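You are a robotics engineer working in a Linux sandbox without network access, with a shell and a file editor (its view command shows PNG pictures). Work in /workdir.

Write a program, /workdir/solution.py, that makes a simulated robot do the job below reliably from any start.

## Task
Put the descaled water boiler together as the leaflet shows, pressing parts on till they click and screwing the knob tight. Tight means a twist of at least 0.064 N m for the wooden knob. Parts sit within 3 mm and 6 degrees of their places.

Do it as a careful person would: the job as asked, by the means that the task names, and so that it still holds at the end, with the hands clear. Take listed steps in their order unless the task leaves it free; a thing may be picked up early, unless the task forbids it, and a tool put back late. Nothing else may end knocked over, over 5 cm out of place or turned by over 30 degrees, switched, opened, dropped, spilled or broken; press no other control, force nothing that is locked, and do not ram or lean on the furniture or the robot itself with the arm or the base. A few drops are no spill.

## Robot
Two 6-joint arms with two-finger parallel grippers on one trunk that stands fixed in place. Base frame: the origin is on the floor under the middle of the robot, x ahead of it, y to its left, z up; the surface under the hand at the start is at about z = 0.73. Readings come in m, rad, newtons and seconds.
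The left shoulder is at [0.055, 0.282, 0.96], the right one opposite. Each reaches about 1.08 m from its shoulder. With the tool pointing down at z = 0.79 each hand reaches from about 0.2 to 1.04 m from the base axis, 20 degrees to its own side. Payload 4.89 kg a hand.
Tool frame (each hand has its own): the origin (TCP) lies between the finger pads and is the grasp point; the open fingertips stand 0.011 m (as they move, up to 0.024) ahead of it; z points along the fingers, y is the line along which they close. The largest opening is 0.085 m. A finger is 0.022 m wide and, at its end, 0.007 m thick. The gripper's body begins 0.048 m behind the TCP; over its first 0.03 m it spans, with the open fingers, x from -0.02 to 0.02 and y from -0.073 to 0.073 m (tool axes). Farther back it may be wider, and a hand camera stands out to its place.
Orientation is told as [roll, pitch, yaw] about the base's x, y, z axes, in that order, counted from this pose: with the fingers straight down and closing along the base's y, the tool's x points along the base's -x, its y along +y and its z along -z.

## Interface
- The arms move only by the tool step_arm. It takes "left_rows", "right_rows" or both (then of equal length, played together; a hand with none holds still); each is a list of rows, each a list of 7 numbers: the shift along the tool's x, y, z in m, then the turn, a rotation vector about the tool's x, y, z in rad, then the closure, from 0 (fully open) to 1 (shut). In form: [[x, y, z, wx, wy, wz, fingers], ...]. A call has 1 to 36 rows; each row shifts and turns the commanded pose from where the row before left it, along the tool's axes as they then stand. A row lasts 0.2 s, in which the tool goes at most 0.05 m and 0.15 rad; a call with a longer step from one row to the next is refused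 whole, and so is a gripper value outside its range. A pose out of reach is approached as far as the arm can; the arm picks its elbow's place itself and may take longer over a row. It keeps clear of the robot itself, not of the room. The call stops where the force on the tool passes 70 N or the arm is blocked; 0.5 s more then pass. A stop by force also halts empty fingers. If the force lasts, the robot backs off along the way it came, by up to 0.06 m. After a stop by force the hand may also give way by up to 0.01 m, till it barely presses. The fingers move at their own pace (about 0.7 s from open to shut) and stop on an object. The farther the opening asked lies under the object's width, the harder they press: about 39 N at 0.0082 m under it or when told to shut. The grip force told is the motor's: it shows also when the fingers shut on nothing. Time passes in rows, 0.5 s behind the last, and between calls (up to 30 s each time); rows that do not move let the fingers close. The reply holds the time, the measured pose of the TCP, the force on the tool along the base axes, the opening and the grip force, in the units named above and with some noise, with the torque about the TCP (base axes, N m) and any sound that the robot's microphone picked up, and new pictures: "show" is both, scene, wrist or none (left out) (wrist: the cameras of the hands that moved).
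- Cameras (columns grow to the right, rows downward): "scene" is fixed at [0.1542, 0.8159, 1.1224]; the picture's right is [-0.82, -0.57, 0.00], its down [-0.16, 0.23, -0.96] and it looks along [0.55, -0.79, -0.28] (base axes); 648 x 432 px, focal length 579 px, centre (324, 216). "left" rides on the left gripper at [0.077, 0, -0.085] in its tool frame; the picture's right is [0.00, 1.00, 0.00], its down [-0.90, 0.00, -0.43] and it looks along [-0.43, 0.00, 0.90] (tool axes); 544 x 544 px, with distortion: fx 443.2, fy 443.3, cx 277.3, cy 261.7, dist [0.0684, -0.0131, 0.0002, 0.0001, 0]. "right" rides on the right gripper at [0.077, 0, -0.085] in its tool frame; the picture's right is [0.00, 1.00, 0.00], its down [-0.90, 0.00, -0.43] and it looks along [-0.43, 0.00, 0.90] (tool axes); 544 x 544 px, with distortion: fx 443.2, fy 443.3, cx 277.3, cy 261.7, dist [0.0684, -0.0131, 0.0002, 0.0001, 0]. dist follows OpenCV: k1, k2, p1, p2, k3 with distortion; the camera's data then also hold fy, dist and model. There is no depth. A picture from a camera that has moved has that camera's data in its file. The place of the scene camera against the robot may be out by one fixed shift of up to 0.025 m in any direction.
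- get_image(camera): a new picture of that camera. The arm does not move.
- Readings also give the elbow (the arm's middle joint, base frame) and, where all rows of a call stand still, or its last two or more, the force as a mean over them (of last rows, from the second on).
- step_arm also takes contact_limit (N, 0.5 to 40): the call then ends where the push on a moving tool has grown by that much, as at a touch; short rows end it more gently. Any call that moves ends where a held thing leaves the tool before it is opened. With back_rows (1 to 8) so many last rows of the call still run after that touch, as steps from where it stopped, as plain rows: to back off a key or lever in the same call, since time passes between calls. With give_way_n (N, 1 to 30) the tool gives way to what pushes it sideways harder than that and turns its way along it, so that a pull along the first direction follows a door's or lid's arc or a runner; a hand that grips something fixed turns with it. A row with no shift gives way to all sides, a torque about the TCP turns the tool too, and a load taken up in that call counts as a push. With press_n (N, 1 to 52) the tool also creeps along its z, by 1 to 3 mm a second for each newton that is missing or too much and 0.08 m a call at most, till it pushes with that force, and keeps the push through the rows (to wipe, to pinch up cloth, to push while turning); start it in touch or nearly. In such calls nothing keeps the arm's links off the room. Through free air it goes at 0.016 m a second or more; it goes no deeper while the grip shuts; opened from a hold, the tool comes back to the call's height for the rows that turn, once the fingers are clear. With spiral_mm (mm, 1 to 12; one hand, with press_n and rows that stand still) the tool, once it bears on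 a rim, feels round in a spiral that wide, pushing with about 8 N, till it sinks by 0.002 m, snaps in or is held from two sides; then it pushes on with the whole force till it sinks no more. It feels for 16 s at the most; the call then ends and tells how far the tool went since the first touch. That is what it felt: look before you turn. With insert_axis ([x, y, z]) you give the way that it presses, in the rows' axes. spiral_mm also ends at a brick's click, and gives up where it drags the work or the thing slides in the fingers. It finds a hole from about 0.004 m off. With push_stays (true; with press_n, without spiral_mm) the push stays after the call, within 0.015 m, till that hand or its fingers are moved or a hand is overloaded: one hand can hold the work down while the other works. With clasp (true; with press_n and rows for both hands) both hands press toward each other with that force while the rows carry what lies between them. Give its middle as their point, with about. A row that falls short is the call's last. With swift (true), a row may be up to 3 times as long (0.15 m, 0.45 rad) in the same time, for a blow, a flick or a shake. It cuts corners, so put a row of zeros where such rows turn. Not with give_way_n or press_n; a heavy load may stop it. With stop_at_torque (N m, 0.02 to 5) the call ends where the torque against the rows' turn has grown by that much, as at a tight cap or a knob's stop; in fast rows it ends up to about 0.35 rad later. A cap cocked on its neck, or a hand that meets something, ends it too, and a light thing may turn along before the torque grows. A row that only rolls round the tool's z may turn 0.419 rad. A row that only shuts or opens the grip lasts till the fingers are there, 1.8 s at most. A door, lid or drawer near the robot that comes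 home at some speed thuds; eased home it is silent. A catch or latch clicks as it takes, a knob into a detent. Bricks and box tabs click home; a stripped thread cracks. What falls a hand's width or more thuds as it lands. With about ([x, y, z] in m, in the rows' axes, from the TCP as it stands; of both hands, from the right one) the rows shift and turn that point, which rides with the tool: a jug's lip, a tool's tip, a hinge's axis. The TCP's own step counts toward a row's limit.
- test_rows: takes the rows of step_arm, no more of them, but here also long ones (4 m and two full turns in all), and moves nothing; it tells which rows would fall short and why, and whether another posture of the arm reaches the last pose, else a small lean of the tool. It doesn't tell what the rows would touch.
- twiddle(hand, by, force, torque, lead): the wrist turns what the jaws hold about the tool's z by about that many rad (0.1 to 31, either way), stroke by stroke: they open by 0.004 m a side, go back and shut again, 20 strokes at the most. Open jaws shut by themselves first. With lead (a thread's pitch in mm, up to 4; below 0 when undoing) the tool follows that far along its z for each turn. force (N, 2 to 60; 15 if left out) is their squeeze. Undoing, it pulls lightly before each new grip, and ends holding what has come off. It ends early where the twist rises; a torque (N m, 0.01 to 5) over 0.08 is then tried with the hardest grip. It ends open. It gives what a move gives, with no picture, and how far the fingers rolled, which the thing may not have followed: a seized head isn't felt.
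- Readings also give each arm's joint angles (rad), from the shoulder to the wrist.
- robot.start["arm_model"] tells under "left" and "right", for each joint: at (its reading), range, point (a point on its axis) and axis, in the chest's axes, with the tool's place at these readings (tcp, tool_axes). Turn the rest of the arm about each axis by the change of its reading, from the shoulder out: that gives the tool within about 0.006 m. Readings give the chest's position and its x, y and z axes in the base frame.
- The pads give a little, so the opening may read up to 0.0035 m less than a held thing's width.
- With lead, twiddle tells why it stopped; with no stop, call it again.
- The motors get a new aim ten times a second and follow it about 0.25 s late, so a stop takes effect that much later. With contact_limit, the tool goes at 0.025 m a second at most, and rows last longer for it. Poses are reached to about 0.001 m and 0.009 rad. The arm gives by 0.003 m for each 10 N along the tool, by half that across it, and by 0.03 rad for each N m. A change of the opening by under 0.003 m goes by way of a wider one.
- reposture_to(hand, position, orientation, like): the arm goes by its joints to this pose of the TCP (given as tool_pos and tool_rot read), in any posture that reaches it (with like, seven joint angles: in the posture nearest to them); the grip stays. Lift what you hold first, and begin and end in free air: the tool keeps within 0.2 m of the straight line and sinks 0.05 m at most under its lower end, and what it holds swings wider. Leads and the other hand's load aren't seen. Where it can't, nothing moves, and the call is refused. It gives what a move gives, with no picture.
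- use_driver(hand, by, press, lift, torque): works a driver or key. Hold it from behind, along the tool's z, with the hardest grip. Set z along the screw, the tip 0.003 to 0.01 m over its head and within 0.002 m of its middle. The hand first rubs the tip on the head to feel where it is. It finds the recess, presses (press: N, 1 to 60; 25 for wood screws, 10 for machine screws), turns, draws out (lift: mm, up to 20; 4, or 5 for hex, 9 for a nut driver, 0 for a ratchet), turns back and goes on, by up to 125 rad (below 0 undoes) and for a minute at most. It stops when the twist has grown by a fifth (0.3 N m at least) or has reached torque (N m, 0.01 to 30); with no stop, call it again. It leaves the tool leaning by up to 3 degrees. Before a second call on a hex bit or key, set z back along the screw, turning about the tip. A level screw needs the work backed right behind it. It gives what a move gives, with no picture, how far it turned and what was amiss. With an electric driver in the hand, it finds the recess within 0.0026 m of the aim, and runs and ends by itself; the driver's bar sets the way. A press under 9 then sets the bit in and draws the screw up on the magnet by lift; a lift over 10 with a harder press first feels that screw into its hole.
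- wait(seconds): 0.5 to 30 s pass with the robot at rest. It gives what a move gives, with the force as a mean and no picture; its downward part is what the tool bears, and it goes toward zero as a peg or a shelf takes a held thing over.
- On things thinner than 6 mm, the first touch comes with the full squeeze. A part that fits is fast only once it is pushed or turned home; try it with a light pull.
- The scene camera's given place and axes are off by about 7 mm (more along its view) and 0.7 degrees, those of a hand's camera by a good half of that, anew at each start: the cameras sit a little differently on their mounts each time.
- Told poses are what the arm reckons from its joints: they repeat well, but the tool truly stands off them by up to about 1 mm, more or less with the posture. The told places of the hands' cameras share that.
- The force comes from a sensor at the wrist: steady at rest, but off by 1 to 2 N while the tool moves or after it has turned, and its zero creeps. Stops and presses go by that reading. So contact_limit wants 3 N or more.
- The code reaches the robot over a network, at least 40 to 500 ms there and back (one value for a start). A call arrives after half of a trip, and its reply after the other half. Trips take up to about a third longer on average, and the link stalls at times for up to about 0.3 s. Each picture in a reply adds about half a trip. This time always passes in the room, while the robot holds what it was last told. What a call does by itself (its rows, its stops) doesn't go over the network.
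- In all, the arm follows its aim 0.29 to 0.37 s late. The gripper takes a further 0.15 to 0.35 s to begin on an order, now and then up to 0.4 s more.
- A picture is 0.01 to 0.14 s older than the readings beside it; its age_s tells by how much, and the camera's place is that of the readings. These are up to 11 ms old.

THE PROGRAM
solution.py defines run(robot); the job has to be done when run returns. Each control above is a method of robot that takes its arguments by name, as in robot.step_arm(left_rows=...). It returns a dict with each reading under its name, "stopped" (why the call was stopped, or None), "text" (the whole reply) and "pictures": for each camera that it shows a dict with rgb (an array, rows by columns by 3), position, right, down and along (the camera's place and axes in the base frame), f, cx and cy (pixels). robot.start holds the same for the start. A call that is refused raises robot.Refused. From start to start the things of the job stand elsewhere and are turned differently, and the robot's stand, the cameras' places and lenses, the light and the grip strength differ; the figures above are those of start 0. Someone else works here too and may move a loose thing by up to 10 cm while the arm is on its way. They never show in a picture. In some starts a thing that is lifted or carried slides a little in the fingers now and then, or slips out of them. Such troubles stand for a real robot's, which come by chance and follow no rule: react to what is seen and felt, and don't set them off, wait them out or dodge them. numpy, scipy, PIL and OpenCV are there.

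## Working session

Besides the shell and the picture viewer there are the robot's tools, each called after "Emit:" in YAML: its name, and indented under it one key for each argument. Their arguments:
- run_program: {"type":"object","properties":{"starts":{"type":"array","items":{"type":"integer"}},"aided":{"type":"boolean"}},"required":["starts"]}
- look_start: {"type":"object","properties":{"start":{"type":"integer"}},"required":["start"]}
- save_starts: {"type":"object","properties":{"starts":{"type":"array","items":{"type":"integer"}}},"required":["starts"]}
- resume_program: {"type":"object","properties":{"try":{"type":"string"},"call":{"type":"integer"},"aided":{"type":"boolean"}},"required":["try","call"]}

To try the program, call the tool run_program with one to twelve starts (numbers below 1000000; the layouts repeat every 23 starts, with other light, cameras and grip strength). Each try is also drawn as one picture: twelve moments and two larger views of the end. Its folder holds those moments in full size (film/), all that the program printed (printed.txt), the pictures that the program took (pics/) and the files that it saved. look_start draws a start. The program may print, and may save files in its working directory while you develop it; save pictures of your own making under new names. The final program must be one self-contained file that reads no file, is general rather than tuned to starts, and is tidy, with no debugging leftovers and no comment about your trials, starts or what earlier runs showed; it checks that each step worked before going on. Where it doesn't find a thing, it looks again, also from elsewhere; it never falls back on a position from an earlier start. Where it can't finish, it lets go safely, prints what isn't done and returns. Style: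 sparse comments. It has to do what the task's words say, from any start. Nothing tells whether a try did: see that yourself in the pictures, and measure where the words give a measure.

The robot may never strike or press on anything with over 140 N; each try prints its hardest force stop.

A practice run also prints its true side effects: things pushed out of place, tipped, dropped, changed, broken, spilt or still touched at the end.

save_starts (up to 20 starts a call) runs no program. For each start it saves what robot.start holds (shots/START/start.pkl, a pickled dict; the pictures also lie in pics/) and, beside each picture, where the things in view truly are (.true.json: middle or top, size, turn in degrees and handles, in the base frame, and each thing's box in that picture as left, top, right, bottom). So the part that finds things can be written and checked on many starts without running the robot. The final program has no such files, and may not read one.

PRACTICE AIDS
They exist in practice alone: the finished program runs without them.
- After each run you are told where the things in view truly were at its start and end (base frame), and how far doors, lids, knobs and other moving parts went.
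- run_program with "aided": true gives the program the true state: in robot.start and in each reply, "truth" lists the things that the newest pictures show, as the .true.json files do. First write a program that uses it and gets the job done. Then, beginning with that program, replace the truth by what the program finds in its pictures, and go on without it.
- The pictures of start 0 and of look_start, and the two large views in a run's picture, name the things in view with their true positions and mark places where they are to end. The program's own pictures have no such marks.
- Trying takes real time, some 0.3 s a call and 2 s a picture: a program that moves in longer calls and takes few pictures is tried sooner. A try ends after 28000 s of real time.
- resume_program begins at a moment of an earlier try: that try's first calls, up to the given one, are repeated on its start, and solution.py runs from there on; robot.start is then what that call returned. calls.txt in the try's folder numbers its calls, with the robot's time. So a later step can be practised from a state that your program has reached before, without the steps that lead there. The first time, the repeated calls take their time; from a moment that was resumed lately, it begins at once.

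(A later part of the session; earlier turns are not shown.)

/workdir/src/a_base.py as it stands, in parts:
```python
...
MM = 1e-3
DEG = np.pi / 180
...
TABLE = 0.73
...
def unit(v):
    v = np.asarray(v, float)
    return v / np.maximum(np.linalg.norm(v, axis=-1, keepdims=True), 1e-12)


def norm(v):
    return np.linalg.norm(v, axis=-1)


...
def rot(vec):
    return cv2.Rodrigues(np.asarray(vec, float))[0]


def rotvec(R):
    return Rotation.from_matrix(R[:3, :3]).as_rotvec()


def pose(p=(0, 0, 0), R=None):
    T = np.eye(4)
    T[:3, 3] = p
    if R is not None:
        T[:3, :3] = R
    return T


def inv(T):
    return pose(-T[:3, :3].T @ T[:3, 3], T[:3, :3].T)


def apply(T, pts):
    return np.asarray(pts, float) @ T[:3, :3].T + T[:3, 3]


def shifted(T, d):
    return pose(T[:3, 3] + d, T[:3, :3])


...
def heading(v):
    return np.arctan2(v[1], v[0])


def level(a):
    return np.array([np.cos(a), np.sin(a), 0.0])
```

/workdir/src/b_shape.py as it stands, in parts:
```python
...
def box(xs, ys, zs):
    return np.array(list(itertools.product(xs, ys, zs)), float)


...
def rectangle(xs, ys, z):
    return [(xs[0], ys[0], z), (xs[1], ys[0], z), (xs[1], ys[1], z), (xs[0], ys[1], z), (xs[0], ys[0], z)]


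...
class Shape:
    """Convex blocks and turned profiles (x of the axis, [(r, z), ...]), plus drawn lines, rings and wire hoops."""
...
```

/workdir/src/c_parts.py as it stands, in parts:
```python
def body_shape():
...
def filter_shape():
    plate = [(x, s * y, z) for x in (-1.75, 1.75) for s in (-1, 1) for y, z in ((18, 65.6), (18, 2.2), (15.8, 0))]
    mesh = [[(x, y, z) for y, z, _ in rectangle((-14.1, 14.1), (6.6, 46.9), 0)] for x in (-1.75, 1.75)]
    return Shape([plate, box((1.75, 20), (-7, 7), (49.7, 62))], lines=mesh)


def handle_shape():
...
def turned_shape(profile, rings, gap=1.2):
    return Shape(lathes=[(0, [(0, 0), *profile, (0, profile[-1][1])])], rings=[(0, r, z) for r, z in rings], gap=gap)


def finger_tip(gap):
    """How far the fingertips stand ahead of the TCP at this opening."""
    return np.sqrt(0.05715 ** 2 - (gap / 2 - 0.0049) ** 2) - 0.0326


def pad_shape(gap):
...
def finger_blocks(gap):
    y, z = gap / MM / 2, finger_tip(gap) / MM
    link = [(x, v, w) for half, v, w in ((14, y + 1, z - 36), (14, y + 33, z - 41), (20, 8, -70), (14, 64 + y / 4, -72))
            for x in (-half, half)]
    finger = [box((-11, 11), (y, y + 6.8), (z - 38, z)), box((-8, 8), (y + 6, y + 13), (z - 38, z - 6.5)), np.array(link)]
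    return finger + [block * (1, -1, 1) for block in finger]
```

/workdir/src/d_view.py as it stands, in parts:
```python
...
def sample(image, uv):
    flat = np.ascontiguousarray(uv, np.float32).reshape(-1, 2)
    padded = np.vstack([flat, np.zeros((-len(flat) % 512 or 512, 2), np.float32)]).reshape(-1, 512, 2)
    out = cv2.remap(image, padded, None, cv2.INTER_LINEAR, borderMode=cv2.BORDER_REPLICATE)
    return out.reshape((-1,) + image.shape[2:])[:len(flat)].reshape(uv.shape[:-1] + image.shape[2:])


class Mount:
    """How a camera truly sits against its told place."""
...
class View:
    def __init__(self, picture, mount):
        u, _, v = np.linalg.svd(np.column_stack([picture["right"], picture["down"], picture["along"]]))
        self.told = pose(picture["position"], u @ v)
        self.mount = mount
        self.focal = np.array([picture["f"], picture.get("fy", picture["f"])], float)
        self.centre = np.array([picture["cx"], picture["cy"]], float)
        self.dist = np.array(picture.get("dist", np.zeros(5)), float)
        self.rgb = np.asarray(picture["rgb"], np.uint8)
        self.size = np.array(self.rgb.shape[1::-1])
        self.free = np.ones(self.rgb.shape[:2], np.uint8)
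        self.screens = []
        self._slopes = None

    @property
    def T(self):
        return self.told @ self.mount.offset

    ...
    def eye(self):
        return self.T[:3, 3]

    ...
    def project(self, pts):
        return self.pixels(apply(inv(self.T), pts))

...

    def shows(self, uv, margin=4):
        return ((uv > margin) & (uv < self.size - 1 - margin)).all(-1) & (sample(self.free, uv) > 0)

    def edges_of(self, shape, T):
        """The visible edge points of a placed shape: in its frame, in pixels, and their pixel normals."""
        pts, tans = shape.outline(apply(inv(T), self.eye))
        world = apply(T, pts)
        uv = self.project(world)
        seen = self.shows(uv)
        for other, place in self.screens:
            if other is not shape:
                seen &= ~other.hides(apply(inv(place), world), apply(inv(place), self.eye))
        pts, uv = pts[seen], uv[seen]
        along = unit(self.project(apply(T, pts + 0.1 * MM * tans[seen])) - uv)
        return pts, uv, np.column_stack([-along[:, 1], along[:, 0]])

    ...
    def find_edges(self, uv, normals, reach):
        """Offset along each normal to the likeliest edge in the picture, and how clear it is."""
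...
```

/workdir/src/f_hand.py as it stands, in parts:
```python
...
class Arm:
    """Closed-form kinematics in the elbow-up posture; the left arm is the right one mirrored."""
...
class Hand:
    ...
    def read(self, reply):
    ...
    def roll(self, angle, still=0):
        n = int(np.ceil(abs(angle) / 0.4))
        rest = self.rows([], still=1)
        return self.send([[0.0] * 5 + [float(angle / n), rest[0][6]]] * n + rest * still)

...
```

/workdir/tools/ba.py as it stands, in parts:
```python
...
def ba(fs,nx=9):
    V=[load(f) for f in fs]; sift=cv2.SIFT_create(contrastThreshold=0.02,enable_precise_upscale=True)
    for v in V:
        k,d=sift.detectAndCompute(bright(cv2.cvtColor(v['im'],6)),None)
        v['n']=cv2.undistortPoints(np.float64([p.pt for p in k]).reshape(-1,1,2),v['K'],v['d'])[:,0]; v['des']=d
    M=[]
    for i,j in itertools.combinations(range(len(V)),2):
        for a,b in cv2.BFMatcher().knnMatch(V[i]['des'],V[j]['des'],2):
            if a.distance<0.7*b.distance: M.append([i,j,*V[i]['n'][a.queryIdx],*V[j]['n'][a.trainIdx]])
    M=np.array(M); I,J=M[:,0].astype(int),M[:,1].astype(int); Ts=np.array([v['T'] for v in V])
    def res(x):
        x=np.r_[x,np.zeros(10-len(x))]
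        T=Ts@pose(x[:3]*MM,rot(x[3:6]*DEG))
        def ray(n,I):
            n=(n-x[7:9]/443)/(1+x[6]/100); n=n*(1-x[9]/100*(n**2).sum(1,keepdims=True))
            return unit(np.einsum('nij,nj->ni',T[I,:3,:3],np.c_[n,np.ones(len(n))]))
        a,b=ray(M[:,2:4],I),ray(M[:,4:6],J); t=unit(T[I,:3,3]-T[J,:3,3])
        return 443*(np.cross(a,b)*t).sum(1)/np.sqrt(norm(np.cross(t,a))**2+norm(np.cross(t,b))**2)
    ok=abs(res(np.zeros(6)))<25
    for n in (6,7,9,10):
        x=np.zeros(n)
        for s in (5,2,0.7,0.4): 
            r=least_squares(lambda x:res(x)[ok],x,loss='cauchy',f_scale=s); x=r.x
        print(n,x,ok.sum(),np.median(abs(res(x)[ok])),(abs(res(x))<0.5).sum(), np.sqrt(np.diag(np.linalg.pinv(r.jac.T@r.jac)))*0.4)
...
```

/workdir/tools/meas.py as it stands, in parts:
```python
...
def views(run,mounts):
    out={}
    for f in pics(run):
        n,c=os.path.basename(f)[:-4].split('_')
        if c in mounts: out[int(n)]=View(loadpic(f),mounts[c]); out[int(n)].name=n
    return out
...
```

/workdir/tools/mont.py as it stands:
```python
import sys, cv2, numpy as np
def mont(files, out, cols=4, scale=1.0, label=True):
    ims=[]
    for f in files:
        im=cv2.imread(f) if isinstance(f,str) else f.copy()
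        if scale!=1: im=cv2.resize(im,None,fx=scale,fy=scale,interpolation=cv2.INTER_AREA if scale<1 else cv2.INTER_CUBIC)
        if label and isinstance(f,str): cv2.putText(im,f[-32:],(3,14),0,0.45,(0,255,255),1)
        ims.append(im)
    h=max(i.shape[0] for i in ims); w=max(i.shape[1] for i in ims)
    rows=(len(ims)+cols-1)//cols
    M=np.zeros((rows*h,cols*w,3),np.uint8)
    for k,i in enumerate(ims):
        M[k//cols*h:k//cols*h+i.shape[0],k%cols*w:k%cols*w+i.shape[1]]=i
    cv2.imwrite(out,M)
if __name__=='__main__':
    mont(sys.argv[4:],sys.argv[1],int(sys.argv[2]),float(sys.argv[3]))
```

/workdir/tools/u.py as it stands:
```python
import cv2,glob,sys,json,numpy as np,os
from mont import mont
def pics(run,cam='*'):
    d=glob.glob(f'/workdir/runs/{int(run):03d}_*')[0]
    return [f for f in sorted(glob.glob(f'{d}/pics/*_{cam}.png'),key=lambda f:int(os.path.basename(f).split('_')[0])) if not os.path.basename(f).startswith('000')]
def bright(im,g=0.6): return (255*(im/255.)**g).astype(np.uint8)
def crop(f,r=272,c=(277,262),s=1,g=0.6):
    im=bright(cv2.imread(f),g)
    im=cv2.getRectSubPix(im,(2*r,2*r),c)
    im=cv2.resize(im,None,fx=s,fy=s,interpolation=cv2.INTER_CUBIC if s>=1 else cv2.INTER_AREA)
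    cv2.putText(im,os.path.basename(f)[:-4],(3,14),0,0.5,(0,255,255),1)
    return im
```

View /workdir/v/a.png

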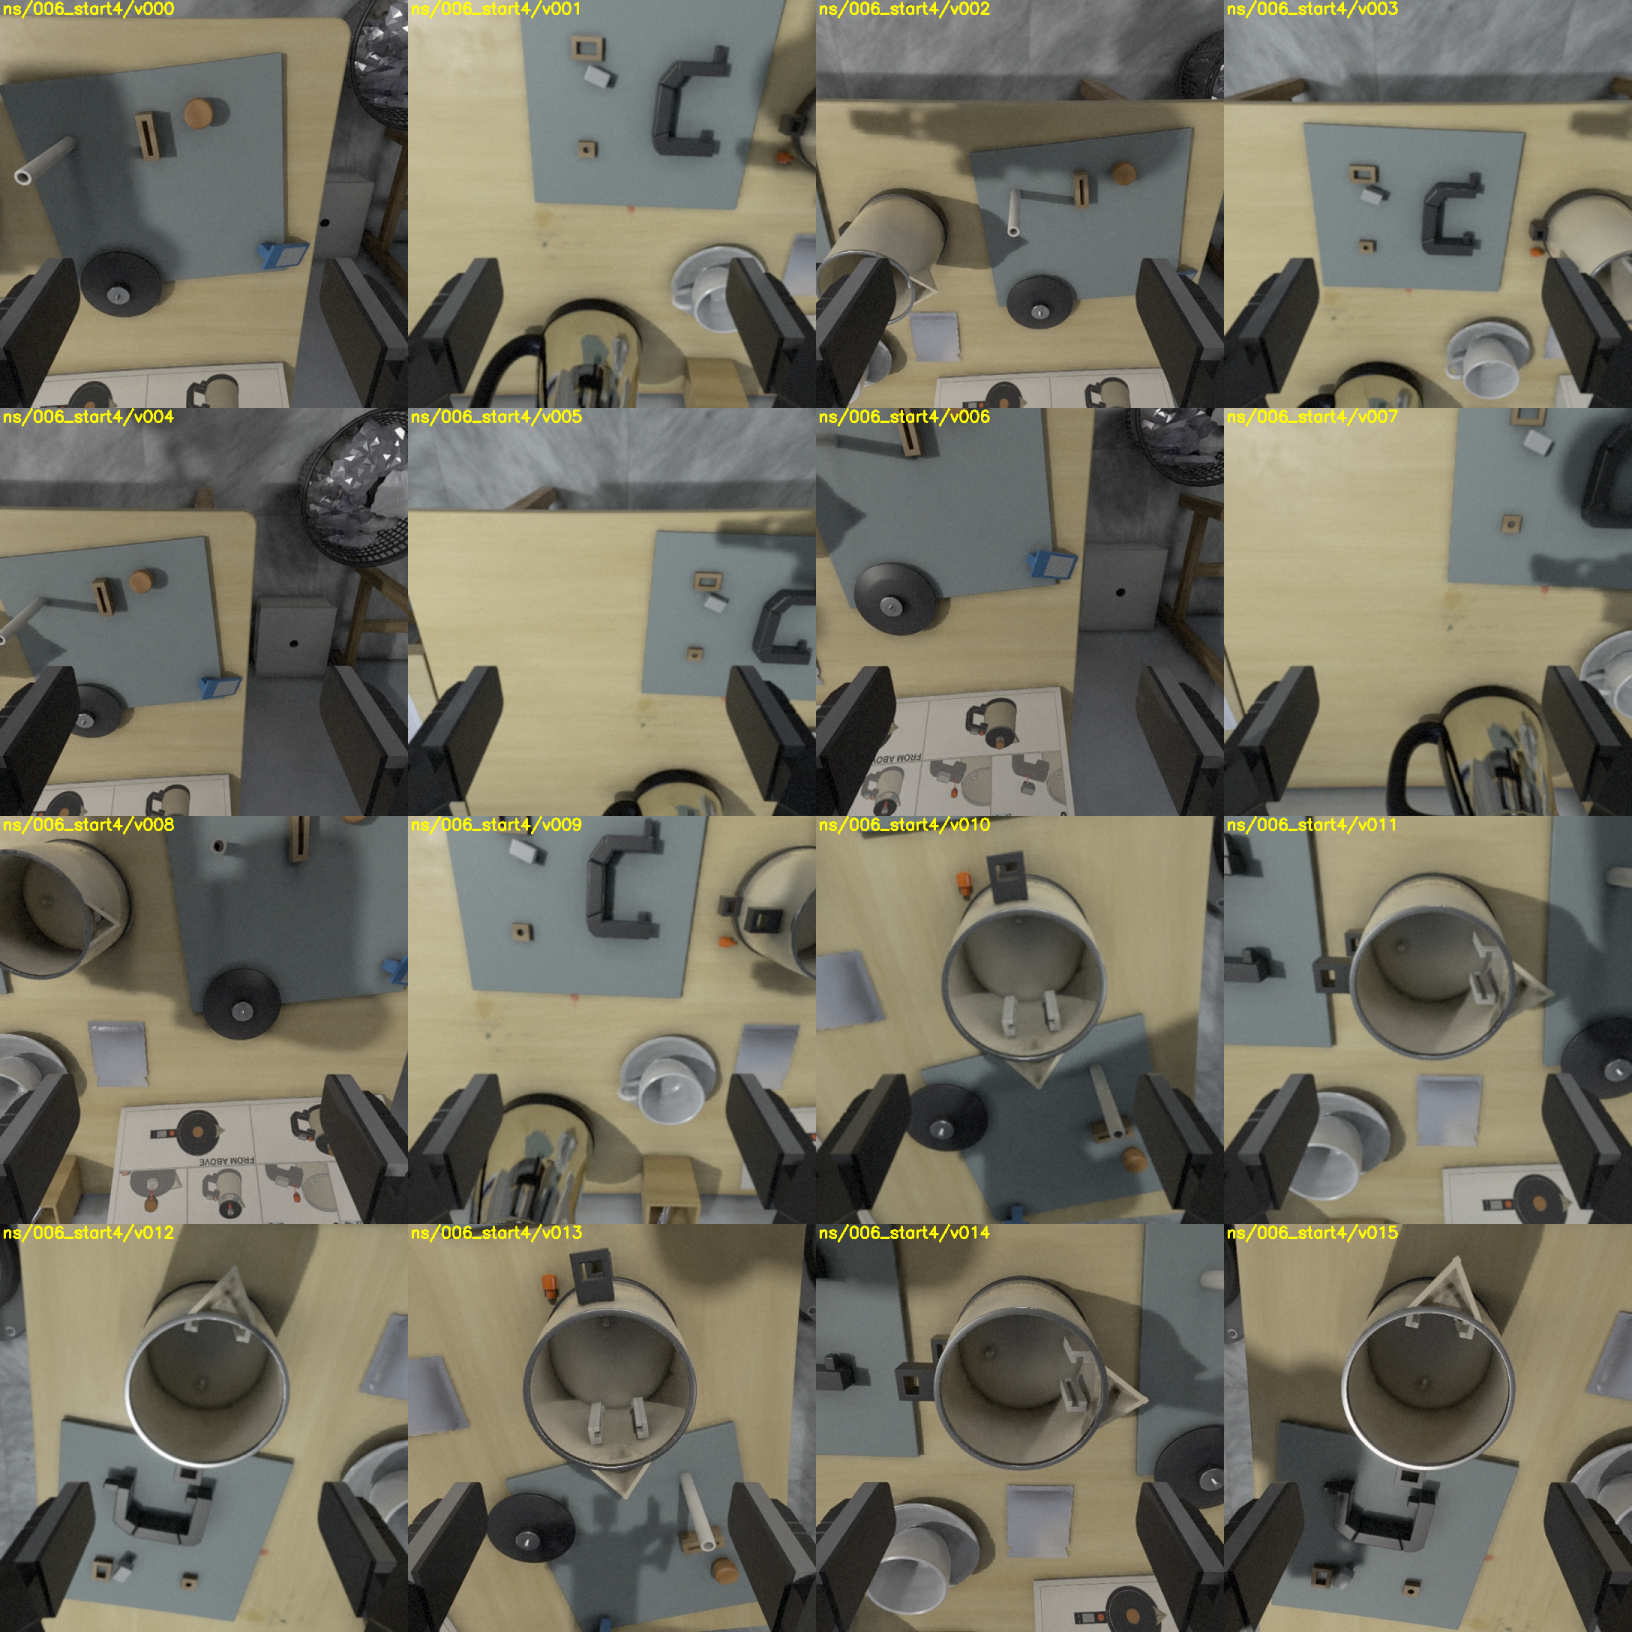

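View /workdir/start0/pics/000_scene.png

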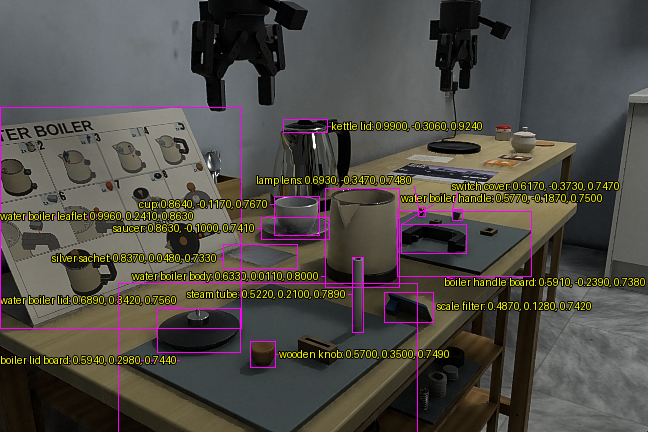

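```bash
cd /workdir && cat > tools/L.py <<'E'
import glob,pickle,json,os,sys,time
for f in sorted(glob.glob('/workdir/src/*.py')): exec(compile(open(f).read(),f,'exec'))
from mont import mont
from u import bright
np.set_printoptions(precision=4,suppress=True,linewidth=200)
def rundir(n,s=None): return sorted(glob.glob(f'/workdir/runs/{int(n):03d}_start{"*" if s is None else s}'))[0]
def load(d,stored=True):
    M={'left':Mount(),'right':Mount()}; V=[]
    for f in sorted(glob.glob(d+'/v*.pkl')):
        p=pickle.load(open(f,'rb')); pic=dict(p['pic']); pic['rgb']=cv2.imdecode(pic['rgb'],1)
        v=View(pic,M[p['side']]); v.tool,v.gap,v.told=p['tool'],p['gap'],p['tool']@p['camera']; v.side=p['side']; v.truth={t['name']:t for t in p['truth'] or []}; v.name=int(f[-7:-4])
        if 'between_fingers' in dir(v): v.between_fingers(p['tool'],p['gap'])
        if stored: M[p['side']].offset=p['offset']
        V.append(v)
    return V
def truth(s):
    out={}
    for k in range(s%23,40,23):
      for f in glob.glob(f'/workdir/shots/{s if s<40 else k}/pics/*.true.json'):
        d=json.load(open(f))
        for t in (d if isinstance(d,list) else d['things']): out.setdefault(t['name'],t)
    return out
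def overlay(v,shape,T,size=300,g=0.6,pad=12,dots=True):
    pts,uv,n=v.edges_of(shape,T)
    if len(uv)==0: return np.zeros((size,size,3),np.uint8)
    c=(uv.min(0)+uv.max(0))/2; r=(uv.max(0)-uv.min(0)).max()/2+pad; s=size/2/r
    M=np.array([[s,0,size/2-s*c[0]],[0,s,size/2-s*c[1]]])
    im=cv2.warpAffine(bright(v.rgb[...,::-1],g),M,(size,size),flags=cv2.INTER_CUBIC)
    if dots:
        for p in uv: cv2.circle(im,tuple(np.int32((M@[*p,1])*16)),10,(0,255,0),-1,cv2.LINE_AA,4)
    cv2.putText(im,str(getattr(v,'name','')),(3,14),0,0.5,(0,255,255),1)
    return im
def show(T): return f"{T[:3,3]} {Rotation.from_matrix(T[:3,:3]).as_euler('xyz',degrees=True).round(1)}"
E
cd tools && cat > t1.py <<'E'
from L import *
st=pickle.load(open('../shots/0/start.pkl','rb'))
a=Arm(st,'right'); print(st['arm_model']['right']['range'],a.upper,a.fore,a.aside,a.wrist,a.tool)
ims=[]
for s in range(1,7):
    V=load(rundir(6,s)); t=truth(s)
    for nm in ('boiler handle board','boiler lid board'):
        b=t[nm]; T=pose([*b['centre'][:2],0.738],rot(Z*(b['yaw']+90)*DEG))
        v=min(V[:10],key=lambda v:norm(v.project(T[:3,3])-[277,200]))
        g=np.stack(np.meshgrid(np.arange(-160,160),np.arange(-160,160),indexing='ij'),-1)*MM
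        P=apply(T,np.concatenate([g,np.full((320,320,1),0.008 if 'handle' in nm else 0.02)],-1))
        ims.append(bright(sample(v.rgb,v.project(P))[...,::-1].copy()))
mont(ims,'../v/a.png',4)
for s in range(23):
    t=truth(s); h,l=t['boiler handle board'],t['boiler lid board']; m=(np.array(h['centre'])+l['centre'])[:2]/2
    r=lambda n:(np.array(t[n]['centre'][:2])-m).round(2) if n in t else None
    print(s,m.round(2),r('boiler lid board'),h['yaw'],l['yaw'],'body',r('water boiler body'),'leaf',r('water boiler leaflet'),t['water boiler leaflet']['yaw'],'cup',r('cup'),'ket',r('kettle lid'),'far',max((r(n)[0],n[-5:]) for n in ('scale filter','switch cover','lamp lens','water boiler lid','wooden knob','water boiler handle') if n in t),[t[n]['tilt'] for n in ('scale filter','switch cover','lamp lens','wooden knob') if n in t])
E
python t1.py | sed 's/np.float64//'
```

```text
[[-2.96706, 2.96706], [-1.65806, 1.95477], [0.0, 0.0], [0.03491, 2.86234], [-1.15192, 4.76475], [-2.96706, 2.96706], [-3.05433, 3.05433]] 0.4250697007088282 0.3919962405420917 0.13398376999999997 0.10007394999999995 0.24209276000000002
0 [0.59 0.03] [0.   0.27] -91.0 -91.0 body [ 0.04 -0.02] leaf [0.4  0.21] -91.0 cup [ 0.27 -0.15] ket [ 0.4  -0.34] far ((0.1), 'r lid') [90, 0, 0, 0]Traceback (most recent call last):
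  File "/workdir/tools/t1.py", line 17, in <module>
    print(s,m.round(2),r('boiler lid board'),h['yaw'],l['yaw'],'body',r('water boiler body'),'leaf',r('water boiler leaflet'),t['water boiler leaflet']['yaw'],'cup',r('cup'),'ket',r('kettle lid'),'far',max((r(n)[0],n[-5:]) for n in ('scale filter','switch cover','lamp lens','water boiler lid','wooden knob','water boiler handle') if n in t),[t[n]['tilt'] for n in ('scale filter','switch cover','lamp lens','wooden knob') if n in t])
                                                                                                                              ~^^^^^^^^^^^^^^^^^^^^^^^^
KeyError: 'water boiler leaflet'
```

View /workdir/v/a.png

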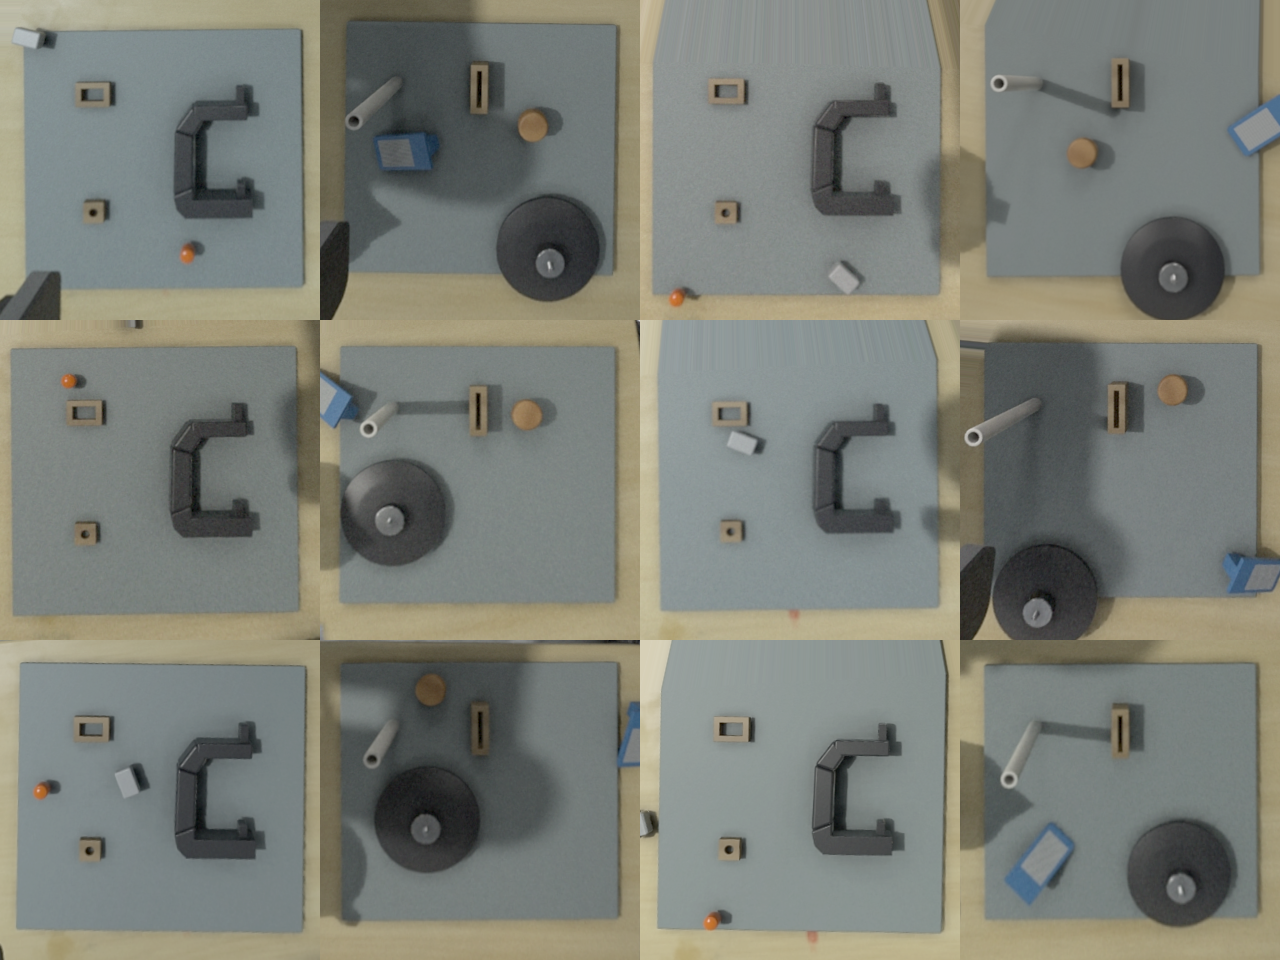

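```bash
cd /workdir && python - <<'E'
import re
s=open('src/c_parts.py').read()
s=s.replace('''def finger_tip(gap):''','''def board_shape(holders, **marks):
    return Shape([box((-135, 135), (-145, 145), (0, 8)), *holders], gap=3, **marks)


def finger_tip(gap):''')
s+='''

def patch(xs, zs):
    """Where the pads may bear on a part, as points between them."""
    return np.array([(x, 0, z) for x in np.arange(xs[0], xs[1] + 0.1) for z in np.arange(zs[0], zs[1] + 0.1)]) * MM


class Kind:
    """A part: its seat in the body's frame, the turns about its z that change nothing, and the sides it can rest on.

    Each of sides is (turn about z that brings y to the closing line, width, patch). While the part is put on,
    the fingers stay above its level floor and the tool leans by lean at most; it meets its hole entry above the seat.
    """

    def __init__(self, name, shape, seat, spins, rests, sides, floor, lean, entry):
        self.name, self.shape, self.seat = name, shape, pose(np.array(seat) * MM)
        self.spins = [pose(R=rot(Z * 2 * np.pi * i / spins)) for i in range(spins)]
        self.round = spins > 2
        self.rests = unit(rests)
        self.sides = [(rot(Z * turn * DEG), width * MM, pts) for turn, width, pts in sides]
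        self.floor, self.lean, self.entry = floor * MM, lean * DEG, entry * MM


BODY = body_shape()
BOARDS = [board_shape([box((-96, -44), (-9, 9), (8, 28))], lines=[rectangle((-88.6, -51.4), (-2.4, 2.4), 28)]),
          board_shape([box((-83, -57), (-88, -52), (8, 16)), box((39, 61), (-81, -59), (8, 16))],
                      lines=[rectangle((-76.3, -63.7), (-81.3, -58.7), 16)])]
FILTER = Kind("scale filter", filter_shape(), (-39.3, 0, 62), 1,
              [(0.93, 0, -0.36), (-1, 0, 0), (0.52, 0.85, 0), (0.52, -0.85, 0)],
              [(0, 36, patch((0, 0), (30, 65)))], 44, 50, 46)
TUBE = Kind("steam tube", turned_shape([(6.8, 0), (6.8, 103)], [(6.8, 0), (6.8, 103), (4.2, 103)]), (30, 0, 22), 24,
            [-Z, X], [(0, 13.6, patch((0, 0), (70, 102)))], 84, 5, 13)
HANDLE = Kind("handle", handle_shape(), (0, 0, 0), 1, [Y, -Y], [(90, 18.5, patch((-11, 11), (75, 97)))], 40, 50, 17)
COVER = Kind("switch cover", Shape([box((-13.2, 13.2), (-8.4, 8.4), (9, 19)), box((-10.9, 10.9), (-5.8, 5.8), (0, 9))]),
             (105, 0, 131), 2, [-Z, Y, X, Z], [(0, 16.8, patch((-12, 12), (10, 18)))], 6, 60, 9)
LENS = Kind("lamp lens", turned_shape([(3, 0), (3.5, 1), (3.5, 8), (6.8, 8), (6.8, 18.5), (6.3, 19.5)],
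                                      [(3, 0), (6.8, 8), (6.3, 19.5)], 1), (74.6, 0, 132), 24,
            [-Z, X, Z], [(0, 13.6, patch((0, 0), (9, 18)))], 6, 60, 8)
LID = Kind("lid", turned_shape([(47, 0), (47, 7), (53.7, 7), (53.7, 11.2), (35, 17), (13.9, 18), (13.9, 28), (2.5, 28),
                                (2.5, 36.6)], [(47, 0), (53.7, 7), (53.7, 11.2), (13.9, 18), (13.9, 28), (2.5, 36.6)]),
           (0, 0, 133), 24, [-Z], [(0, 27.8, patch((0, 0), (19, 27)))], 19, 5, 7)
KNOB = Kind("knob", turned_shape([(9.1, 0), (14.8, 10), (14.8, 21.5), (14.5, 22.6)], [(9.1, 0), (14.8, 10), (14.5, 22.6)]),
            (0, 0, 161), 24, [-Z, X, Z], [(0, 29.6, patch((0, 0), (10, 21)))], 4, 5, 9)
KINDS = [FILTER, TUBE, HANDLE, COVER, LENS, LID, KNOB]
'''
open('src/c_parts.py','w').write(s)
s=open('src/d_view.py').read()
s=s.replace('''        self._slopes = None

    @property
    def T(self):''','''        self._slopes, self._ridges = None, {}

    def between_fingers(self, tool, gap):
        fingers = Shape(plain=finger_blocks(gap))
        self.screens = [(fingers, tool)]
        self.free = 1 - cv2.dilate(self.silhouette(fingers, tool), np.ones((9, 9), np.uint8))

    @property
    def T(self):''')
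s=s.replace('''    def shows(self, uv, margin=4):
        return ((uv > margin) & (uv < self.size - 1 - margin)).all(-1) & (sample(self.free, uv) > 0)

    def edges_of(self, shape, T):''','''    def shows(self, uv, margin=4):
        return ((uv > margin) & (uv < self.size - 1 - margin)).all(-1)

    def silhouette(self, shape, T):
        mask = np.zeros(self.rgb.shape[:2], np.uint8)
        for piece in shape.pieces:
            uv = np.clip(self.project(apply(T, piece)), -4000, 4000)
            cv2.fillConvexPoly(mask, cv2.convexHull(np.int32(uv * 8)), 1, shift=3)
        return mask

    def edges_of(self, shape, T, others=()):''')
s=s.replace('''        for other, place in self.screens:''','''        for other, place in (*self.screens, *others):''')
s+='''
    def ridges(self, slack):
        """For eight directions, how clear an edge runs within slack pixels of each pixel."""
        if not self._ridges:
            (gx, gy), maps = self.slopes, []
            for a in np.arange(8) * np.pi / 8:
                nx, ny = np.float32(level(a)[:2])
                c = np.maximum(norm(gx * nx + gy * ny) - 0.5 * norm(gy * nx - gx * ny), 0)
                before, after = (np.roll(c, (round(s * ny), round(s * nx)), (0, 1)) for s in (-1, 1))
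                maps.append(np.uint8(255 * c * c / (c * c + 0.03 ** 2) * (c >= before) * (c >= after)))
            self._ridges[0] = np.array(maps)
        if slack not in self._ridges:
            disc = cv2.getStructuringElement(cv2.MORPH_ELLIPSE, (2 * slack + 1,) * 2)
            maps = np.array([cv2.GaussianBlur(cv2.dilate(m, disc), (0, 0), 0.5 * slack) for m in self._ridges[0]])
            maps[:, [0, -1]] = maps[:, :, [0, -1]] = 60
            self._ridges[slack] = maps
        return self._ridges[slack]
'''
open('src/d_view.py','w').write(s)
E
cat > src/e_fit.py <<'E'


# ---------------------------------------------------------------- fitting shapes to pictures

UNITS = np.repeat([MM, DEG], 3)
STANDING = (10, 10, 0.3, 0.01, 0.01, 10)
LOOSE = (5, 5, 2, 4, 4, 10)


def edge_terms(view, shape, T, reach, others=()):
    """World points on the shape's edges, pixels per metre across them, their offsets and how clear they are."""
    pts, uv, normals = view.edges_of(shape, T, others)
    world = apply(T, pts)
    rate = ((view.project(world + 0.1 * MM * np.eye(3)[:, None]) - uv) * normals).sum(-1).T / (0.1 * MM)
    return (world, rate, *view.find_edges(uv, normals, reach))


def leverage(world, rate, at):
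    return np.hstack([rate @ at[:3, :3], np.cross(world - at[:3, 3], rate) @ at[:3, :3]]) * UNITS


def nudge(x):
    return pose(x[:3] * MM, rot(x[3:] * DEG))


def robust_step(J, offsets, clear, reach, spread, gone):
    prior, x = 1 / np.array(spread, float) ** 2, np.zeros(len(gone))
    for scale in (0.6, 0.4, 0.3):
        w = clear / (1 + ((offsets - J @ x) / (scale * reach)) ** 2)
        x = np.linalg.solve(J.T @ (J * w[:, None]) + np.diag(prior), J.T @ (w * offsets) - prior * gone)
    return x


def refine(shape, T, views, spread, reaches=(5, 3, 2, 1.5), others=(), at=None):
    """The pose near T that fits the edges best; spread (mm, degrees) is how free it is along and about the axes of at."""
    at = pose(apply(T, shape.middle)) if at is None else at
    gone = np.zeros(6)
    for reach in reaches:
        world, rate, offsets, clear = map(np.concatenate, zip(*(edge_terms(v, shape, T, reach, others) for v in views)))
        x = robust_step(leverage(world, rate, at), offsets, clear, reach, spread, gone)
        gone += x
        T = at @ nudge(x) @ inv(at) @ T
    return T


def calibrate(views, body=None, reaches=(8, 5, 3, 2, 1.5)):
    """Fits the camera's mount to the finger pads and, along with its pose, to the body."""
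    mount, gone = views[0].mount, np.r_[np.zeros(6), views[0].mount.offset[:3, 3] / MM, rotvec(views[0].mount.offset) / DEG]
    for reach in reaches:
        terms = []
        for view in views:
            view.screens = []
            world, rate, offsets, clear = edge_terms(view, pad_shape(view.gap), view.tool, reach)
            terms.append((np.hstack([np.zeros((len(world), 6)), -leverage(world, rate, view.T)]), offsets, clear))
            view.between_fingers(view.tool, view.gap)
            if body is not None:
                world, rate, offsets, clear = edge_terms(view, BODY, body, reach)
                terms.append((np.hstack([leverage(world, rate, body), -leverage(world, rate, view.T)]), offsets, clear))
        x = robust_step(*map(np.concatenate, zip(*terms)), reach, (10, 10, 0.2, 0.03, 0.03, 10, 2, 2, 2, 0.1, 0.1, 0.1), gone)
        gone += x
        mount.offset = mount.offset @ nudge(x[6:])
        body = None if body is None else body @ nudge(x[:6])
    return body


def support(shape, T, views, others=()):
    """The share of the shape's edges that the pictures show."""
    _, _, offsets, clear = map(np.concatenate, zip(*(edge_terms(v, shape, T, 2, others) for v in views)))
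    return (clear * np.exp(-(offsets / 1.3) ** 2)).sum() / (len(clear) + 10)


def scan(shape, T, views, span, step, others=()):
    """The best level shift of a placed shape within span, and its score."""
    line = np.arange(-round(span / step), round(span / step) + 1) * step
    shifts = np.array([(x, y, 0) for x in line for y in line])
    total, count = np.zeros(len(shifts)), 8
    for view in views:
        pts, _, normals = view.edges_of(shape, T, others)
        if len(pts):
            skip = len(pts) // 70 + 1
            world, normals = apply(T, pts[::skip]), normals[::skip]
            slack = int(np.clip(round(0.7 * step * view.focal[0] / norm(world[0] - view.eye)), 1, 8))
            uv = np.clip(np.rint(view.project(world + shifts[:, None])), 0, view.size - 1).astype(int)
            turn = np.rint(heading(normals.T) * 8 / np.pi).astype(int) % 8
            total += skip * view.ridges(slack)[turn, uv[..., 1], uv[..., 0]].sum(1) / 255
            count += skip * len(world)
    return total.max() / count, shifted(T, shifts[total.argmax()])


def best(scored, n=1):
    return [item for _, item in sorted(scored, key=lambda pair: -pair[0])[:n]]
E
cd tools && cat > t2.py <<'E'
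from L import *
ims=[]
for s in range(1,7):
    V=load(rundir(6,s)); t=truth(s); t0=time.time()
    for side in ('left','right'):
        vs=[v for v in V if v.side==side]
        calibrate(vs[:2],None,(30,20,12,8,5,3,2)); m=vs[0].mount.offset; print(s,side,m[:3,3]/MM,rotvec(m)/DEG,round(time.time()-t0,1))
    vs=[V[2],V[3],V[8],V[9]]
    c=[scan(BODY,pose([x,y,TABLE]),vs,0.04,0.004) for x in np.arange(0.5,0.95,0.08) for y in np.arange(-0.24,0.25,0.08)]
    c.sort(key=lambda p:-p[0]); print([(round(a,2),T[:2,3]) for a,T in c[:4]],t['water boiler body']['centre'],round(time.time()-t0,1))
    for vs in (V[10:13],V[13:16]):
        d=[scan(BODY,c[0][1]@pose(R=rot(Z*a*DEG)),vs,0.006,0.002) for a in range(0,360,5)]
        e=[refine(BODY,T,vs,STANDING) for T in best(d,4)]; e=[(support(BODY,T,vs),T) for T in e]
        B=calibrate(vs,best(e)[0]); m=vs[0].mount.offset
        print('  ',[(round(a,2),round(heading(T[:3,0])/DEG)) for a,T in e],show(B),t['water boiler body']['yaw'],round(support(BODY,B,vs),2),m[:3,3]/MM,rotvec(m)/DEG,round(time.time()-t0,1))
        ims.append(overlay(vs[1],BODY,B,400))
    pickle.dump((V[0].mount.offset,V[1].mount.offset,B),open(f'../v/cal{s}.pkl','wb'))
mont(ims,'../v/a.png',4)
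E
python t2.py | sed 's/np.float64//g'
```

```text
1 left [ 2.0723  1.3427 -3.3053] [-0.0446  0.086  -0.0731] 0.1
1 right [ 0.7351 -1.1402 -7.6265] [ 0.1445 -0.0459  0.1823] 0.2
[((0.63), array([0.656, 0.04 ])), ((0.63), array([0.596, 0.072])), ((0.63), array([0.652, 0.032])), ((0.58), array([ 0.584, -0.04 ]))] [0.654, 0.031, 0.8] 1.7
   [((0.67), -94), ((0.42), -91), ((0.42), -98), ((0.3), -85)] [0.6544 0.0323 0.73  ] [ -0.   -0.  -93.5] -94.0 0.68 [ 0.8289 -1.2042 -7.6431] [ 0.1151 -0.0959  0.1575] 3.6
   [((0.67), -94), ((0.41), -99), ((0.66), -94), ((0.36), -107)] [0.655  0.0338 0.7303] [  0.    0.  -93.9] -94.0 0.71 [ 1.7566  1.1219 -3.1927] [-0.1509  0.2279 -0.1061] 5.4
2 left [1.3375 7.2734 0.4238] [0.0629 0.0877 0.0588] 0.1
2 right [ 1.5824 -3.5898  5.0558] [-0.0089  0.0545  0.2413] 0.1
[((0.75), array([0.744, 0.1  ])), ((0.61), array([ 0.604, -0.128])), ((0.6), array([ 0.824, -0.048])), ((0.6), array([ 0.608, -0.112]))] [0.743, 0.103, 0.8] 1.4
   [((0.64), 87), ((0.44), 89), ((0.41), 100), ((0.41), 95)] [0.7437 0.1017 0.731 ] [-0.  -0.  86.6] 87.0 0.66 [ 1.5557 -3.7994  5.1524] [-0.1187  0.0413  0.186 ] 3.0
   [((0.68), 86), ((0.67), 87), ((0.42), 80), ((0.4), 100)] [0.743  0.1018 0.7308] [-0.  -0.  86.5] 87.0 0.69 [1.3663 7.1181 0.4582] [-0.0213  0.0667  0.0549] 4.7
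3 left [1.0742 1.1306 0.7812] [0.0921 0.1586 0.2476] 0.1
3 right [ 2.3524 -1.2913  4.2772] [0.0876 0.2128 0.2811] 0.1
[((0.75), array([0.74 , 0.116])), ((0.72), array([0.74, 0.12])), ((0.65), array([0.78, 0.1 ])), ((0.61), array([0.672, 0.232]))] [0.738, 0.115, 0.8] 1.4
   [((0.66), -111), ((0.4), -114), ((0.41), -107), ((0.39), -99)] [0.7386 0.116  0.73  ] [  -0.     0.  -110.7] -111.0 0.71 [ 2.1694 -1.0131  4.1181] [0.2588 0.2842 0.238 ] 3.1
   [((0.68), -111), ((0.43), -113), ((0.42), -107), ((0.38), -99)] [0.7386 0.1163 0.73  ] [  -0.    -0.  -110.7] -111.0 0.71 [0.9405 1.287  0.6912] [0.199  0.2253 0.2396] 4.8
4 left [4.1164 0.0054 1.1123] [0.0533 0.024  0.0116] 0.1
4 right [ 1.3074 -0.89   -7.3694] [0.121  0.0009 0.0868] 0.2
[((0.67), array([0.66 , 0.028])), ((0.65), array([0.596, 0.076])), ((0.62), array([0.66, 0.04])), ((0.59), array([ 0.604, -0.008]))] [0.66, 0.027, 0.8] 1.4
   [((0.57), -92), ((0.52), -93), ((0.38), -85), ((0.35), -79)] [0.6601 0.0283 0.7296] [  0.    0.  -91.6] -92.0 0.65 [ 1.2836 -1.4377 -7.076 ] [-0.1594  0.0181  0.0934] 3.2
   [((0.74), -92), ((0.47), -94), ((0.48), -85), ((0.44), -79)] [0.6601 0.0287 0.7295] [ -0.    0.  -91.6] -92.0 0.74 [ 4.1317 -0.056   1.1707] [0.035  0.0213 0.03  ] 5.0
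5 left [-1.0147 -1.3701  3.3604] [-0.0614  0.1766  0.278 ] 0.1
5 right [-1.1504  2.0175  4.1536] [ 0.1682  0.0581 -0.1532] 0.2
[((0.72), array([ 0.692, -0.076])), ((0.6), array([0.532, 0.148])), ((0.57), array([0.572, 0.148])), ((0.54), array([ 0.836, -0.196]))] [0.692, -0.075, 0.8] 1.4
   [((0.63), 43), ((0.55), 42), ((0.42), 37), ((0.39), 49)] [ 0.6908 -0.0755  0.7305] [ 0.  -0.  42.8] 43.0 0.7 [-1.3617  2.3248  4.0036] [ 0.3349  0.1672 -0.1568] 3.2
   [((0.63), 43), ((0.58), 43), ((0.42), 35), ((0.41), 49)] [ 0.6907 -0.0757  0.7301] [ 0.  -0.  42.9] 43.0 0.64 [-1.019  -1.4558  3.4072] [-0.0691  0.2028  0.3164] 5.2
6 left [ 0.092   0.3146 -7.0819] [0.2023 0.1733 0.3454] 0.1
6 right [-1.3008 -0.9235  0.1589] [ 0.0565  0.1211 -0.2459] 0.2
[((0.65), array([0.732, 0.024])), ((0.58), array([0.724, 0.04 ])), ((0.58), array([0.7  , 0.056])), ((0.52), array([0.62, 0.22]))] [0.731, 0.023, 0.8] 1.6
   [((0.67), -97), ((0.66), -97), ((0.4), -104), ((0.44), -91)] [0.7324 0.0238 0.7311] [  0.    0.  -97.2] -97.0 0.72 [-1.4862 -1.1603  0.2645] [-0.0971  0.2094 -0.2536] 3.5
   [((0.63), -97), ((0.62), -97), ((0.39), -90), ((0.37), -110)] [0.732  0.0249 0.7304] [  0.    0.  -96.7] -97.0 0.68 [ 0.0944  0.5914 -7.1867] [0.3729 0.1677 0.3514] 5.4
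```

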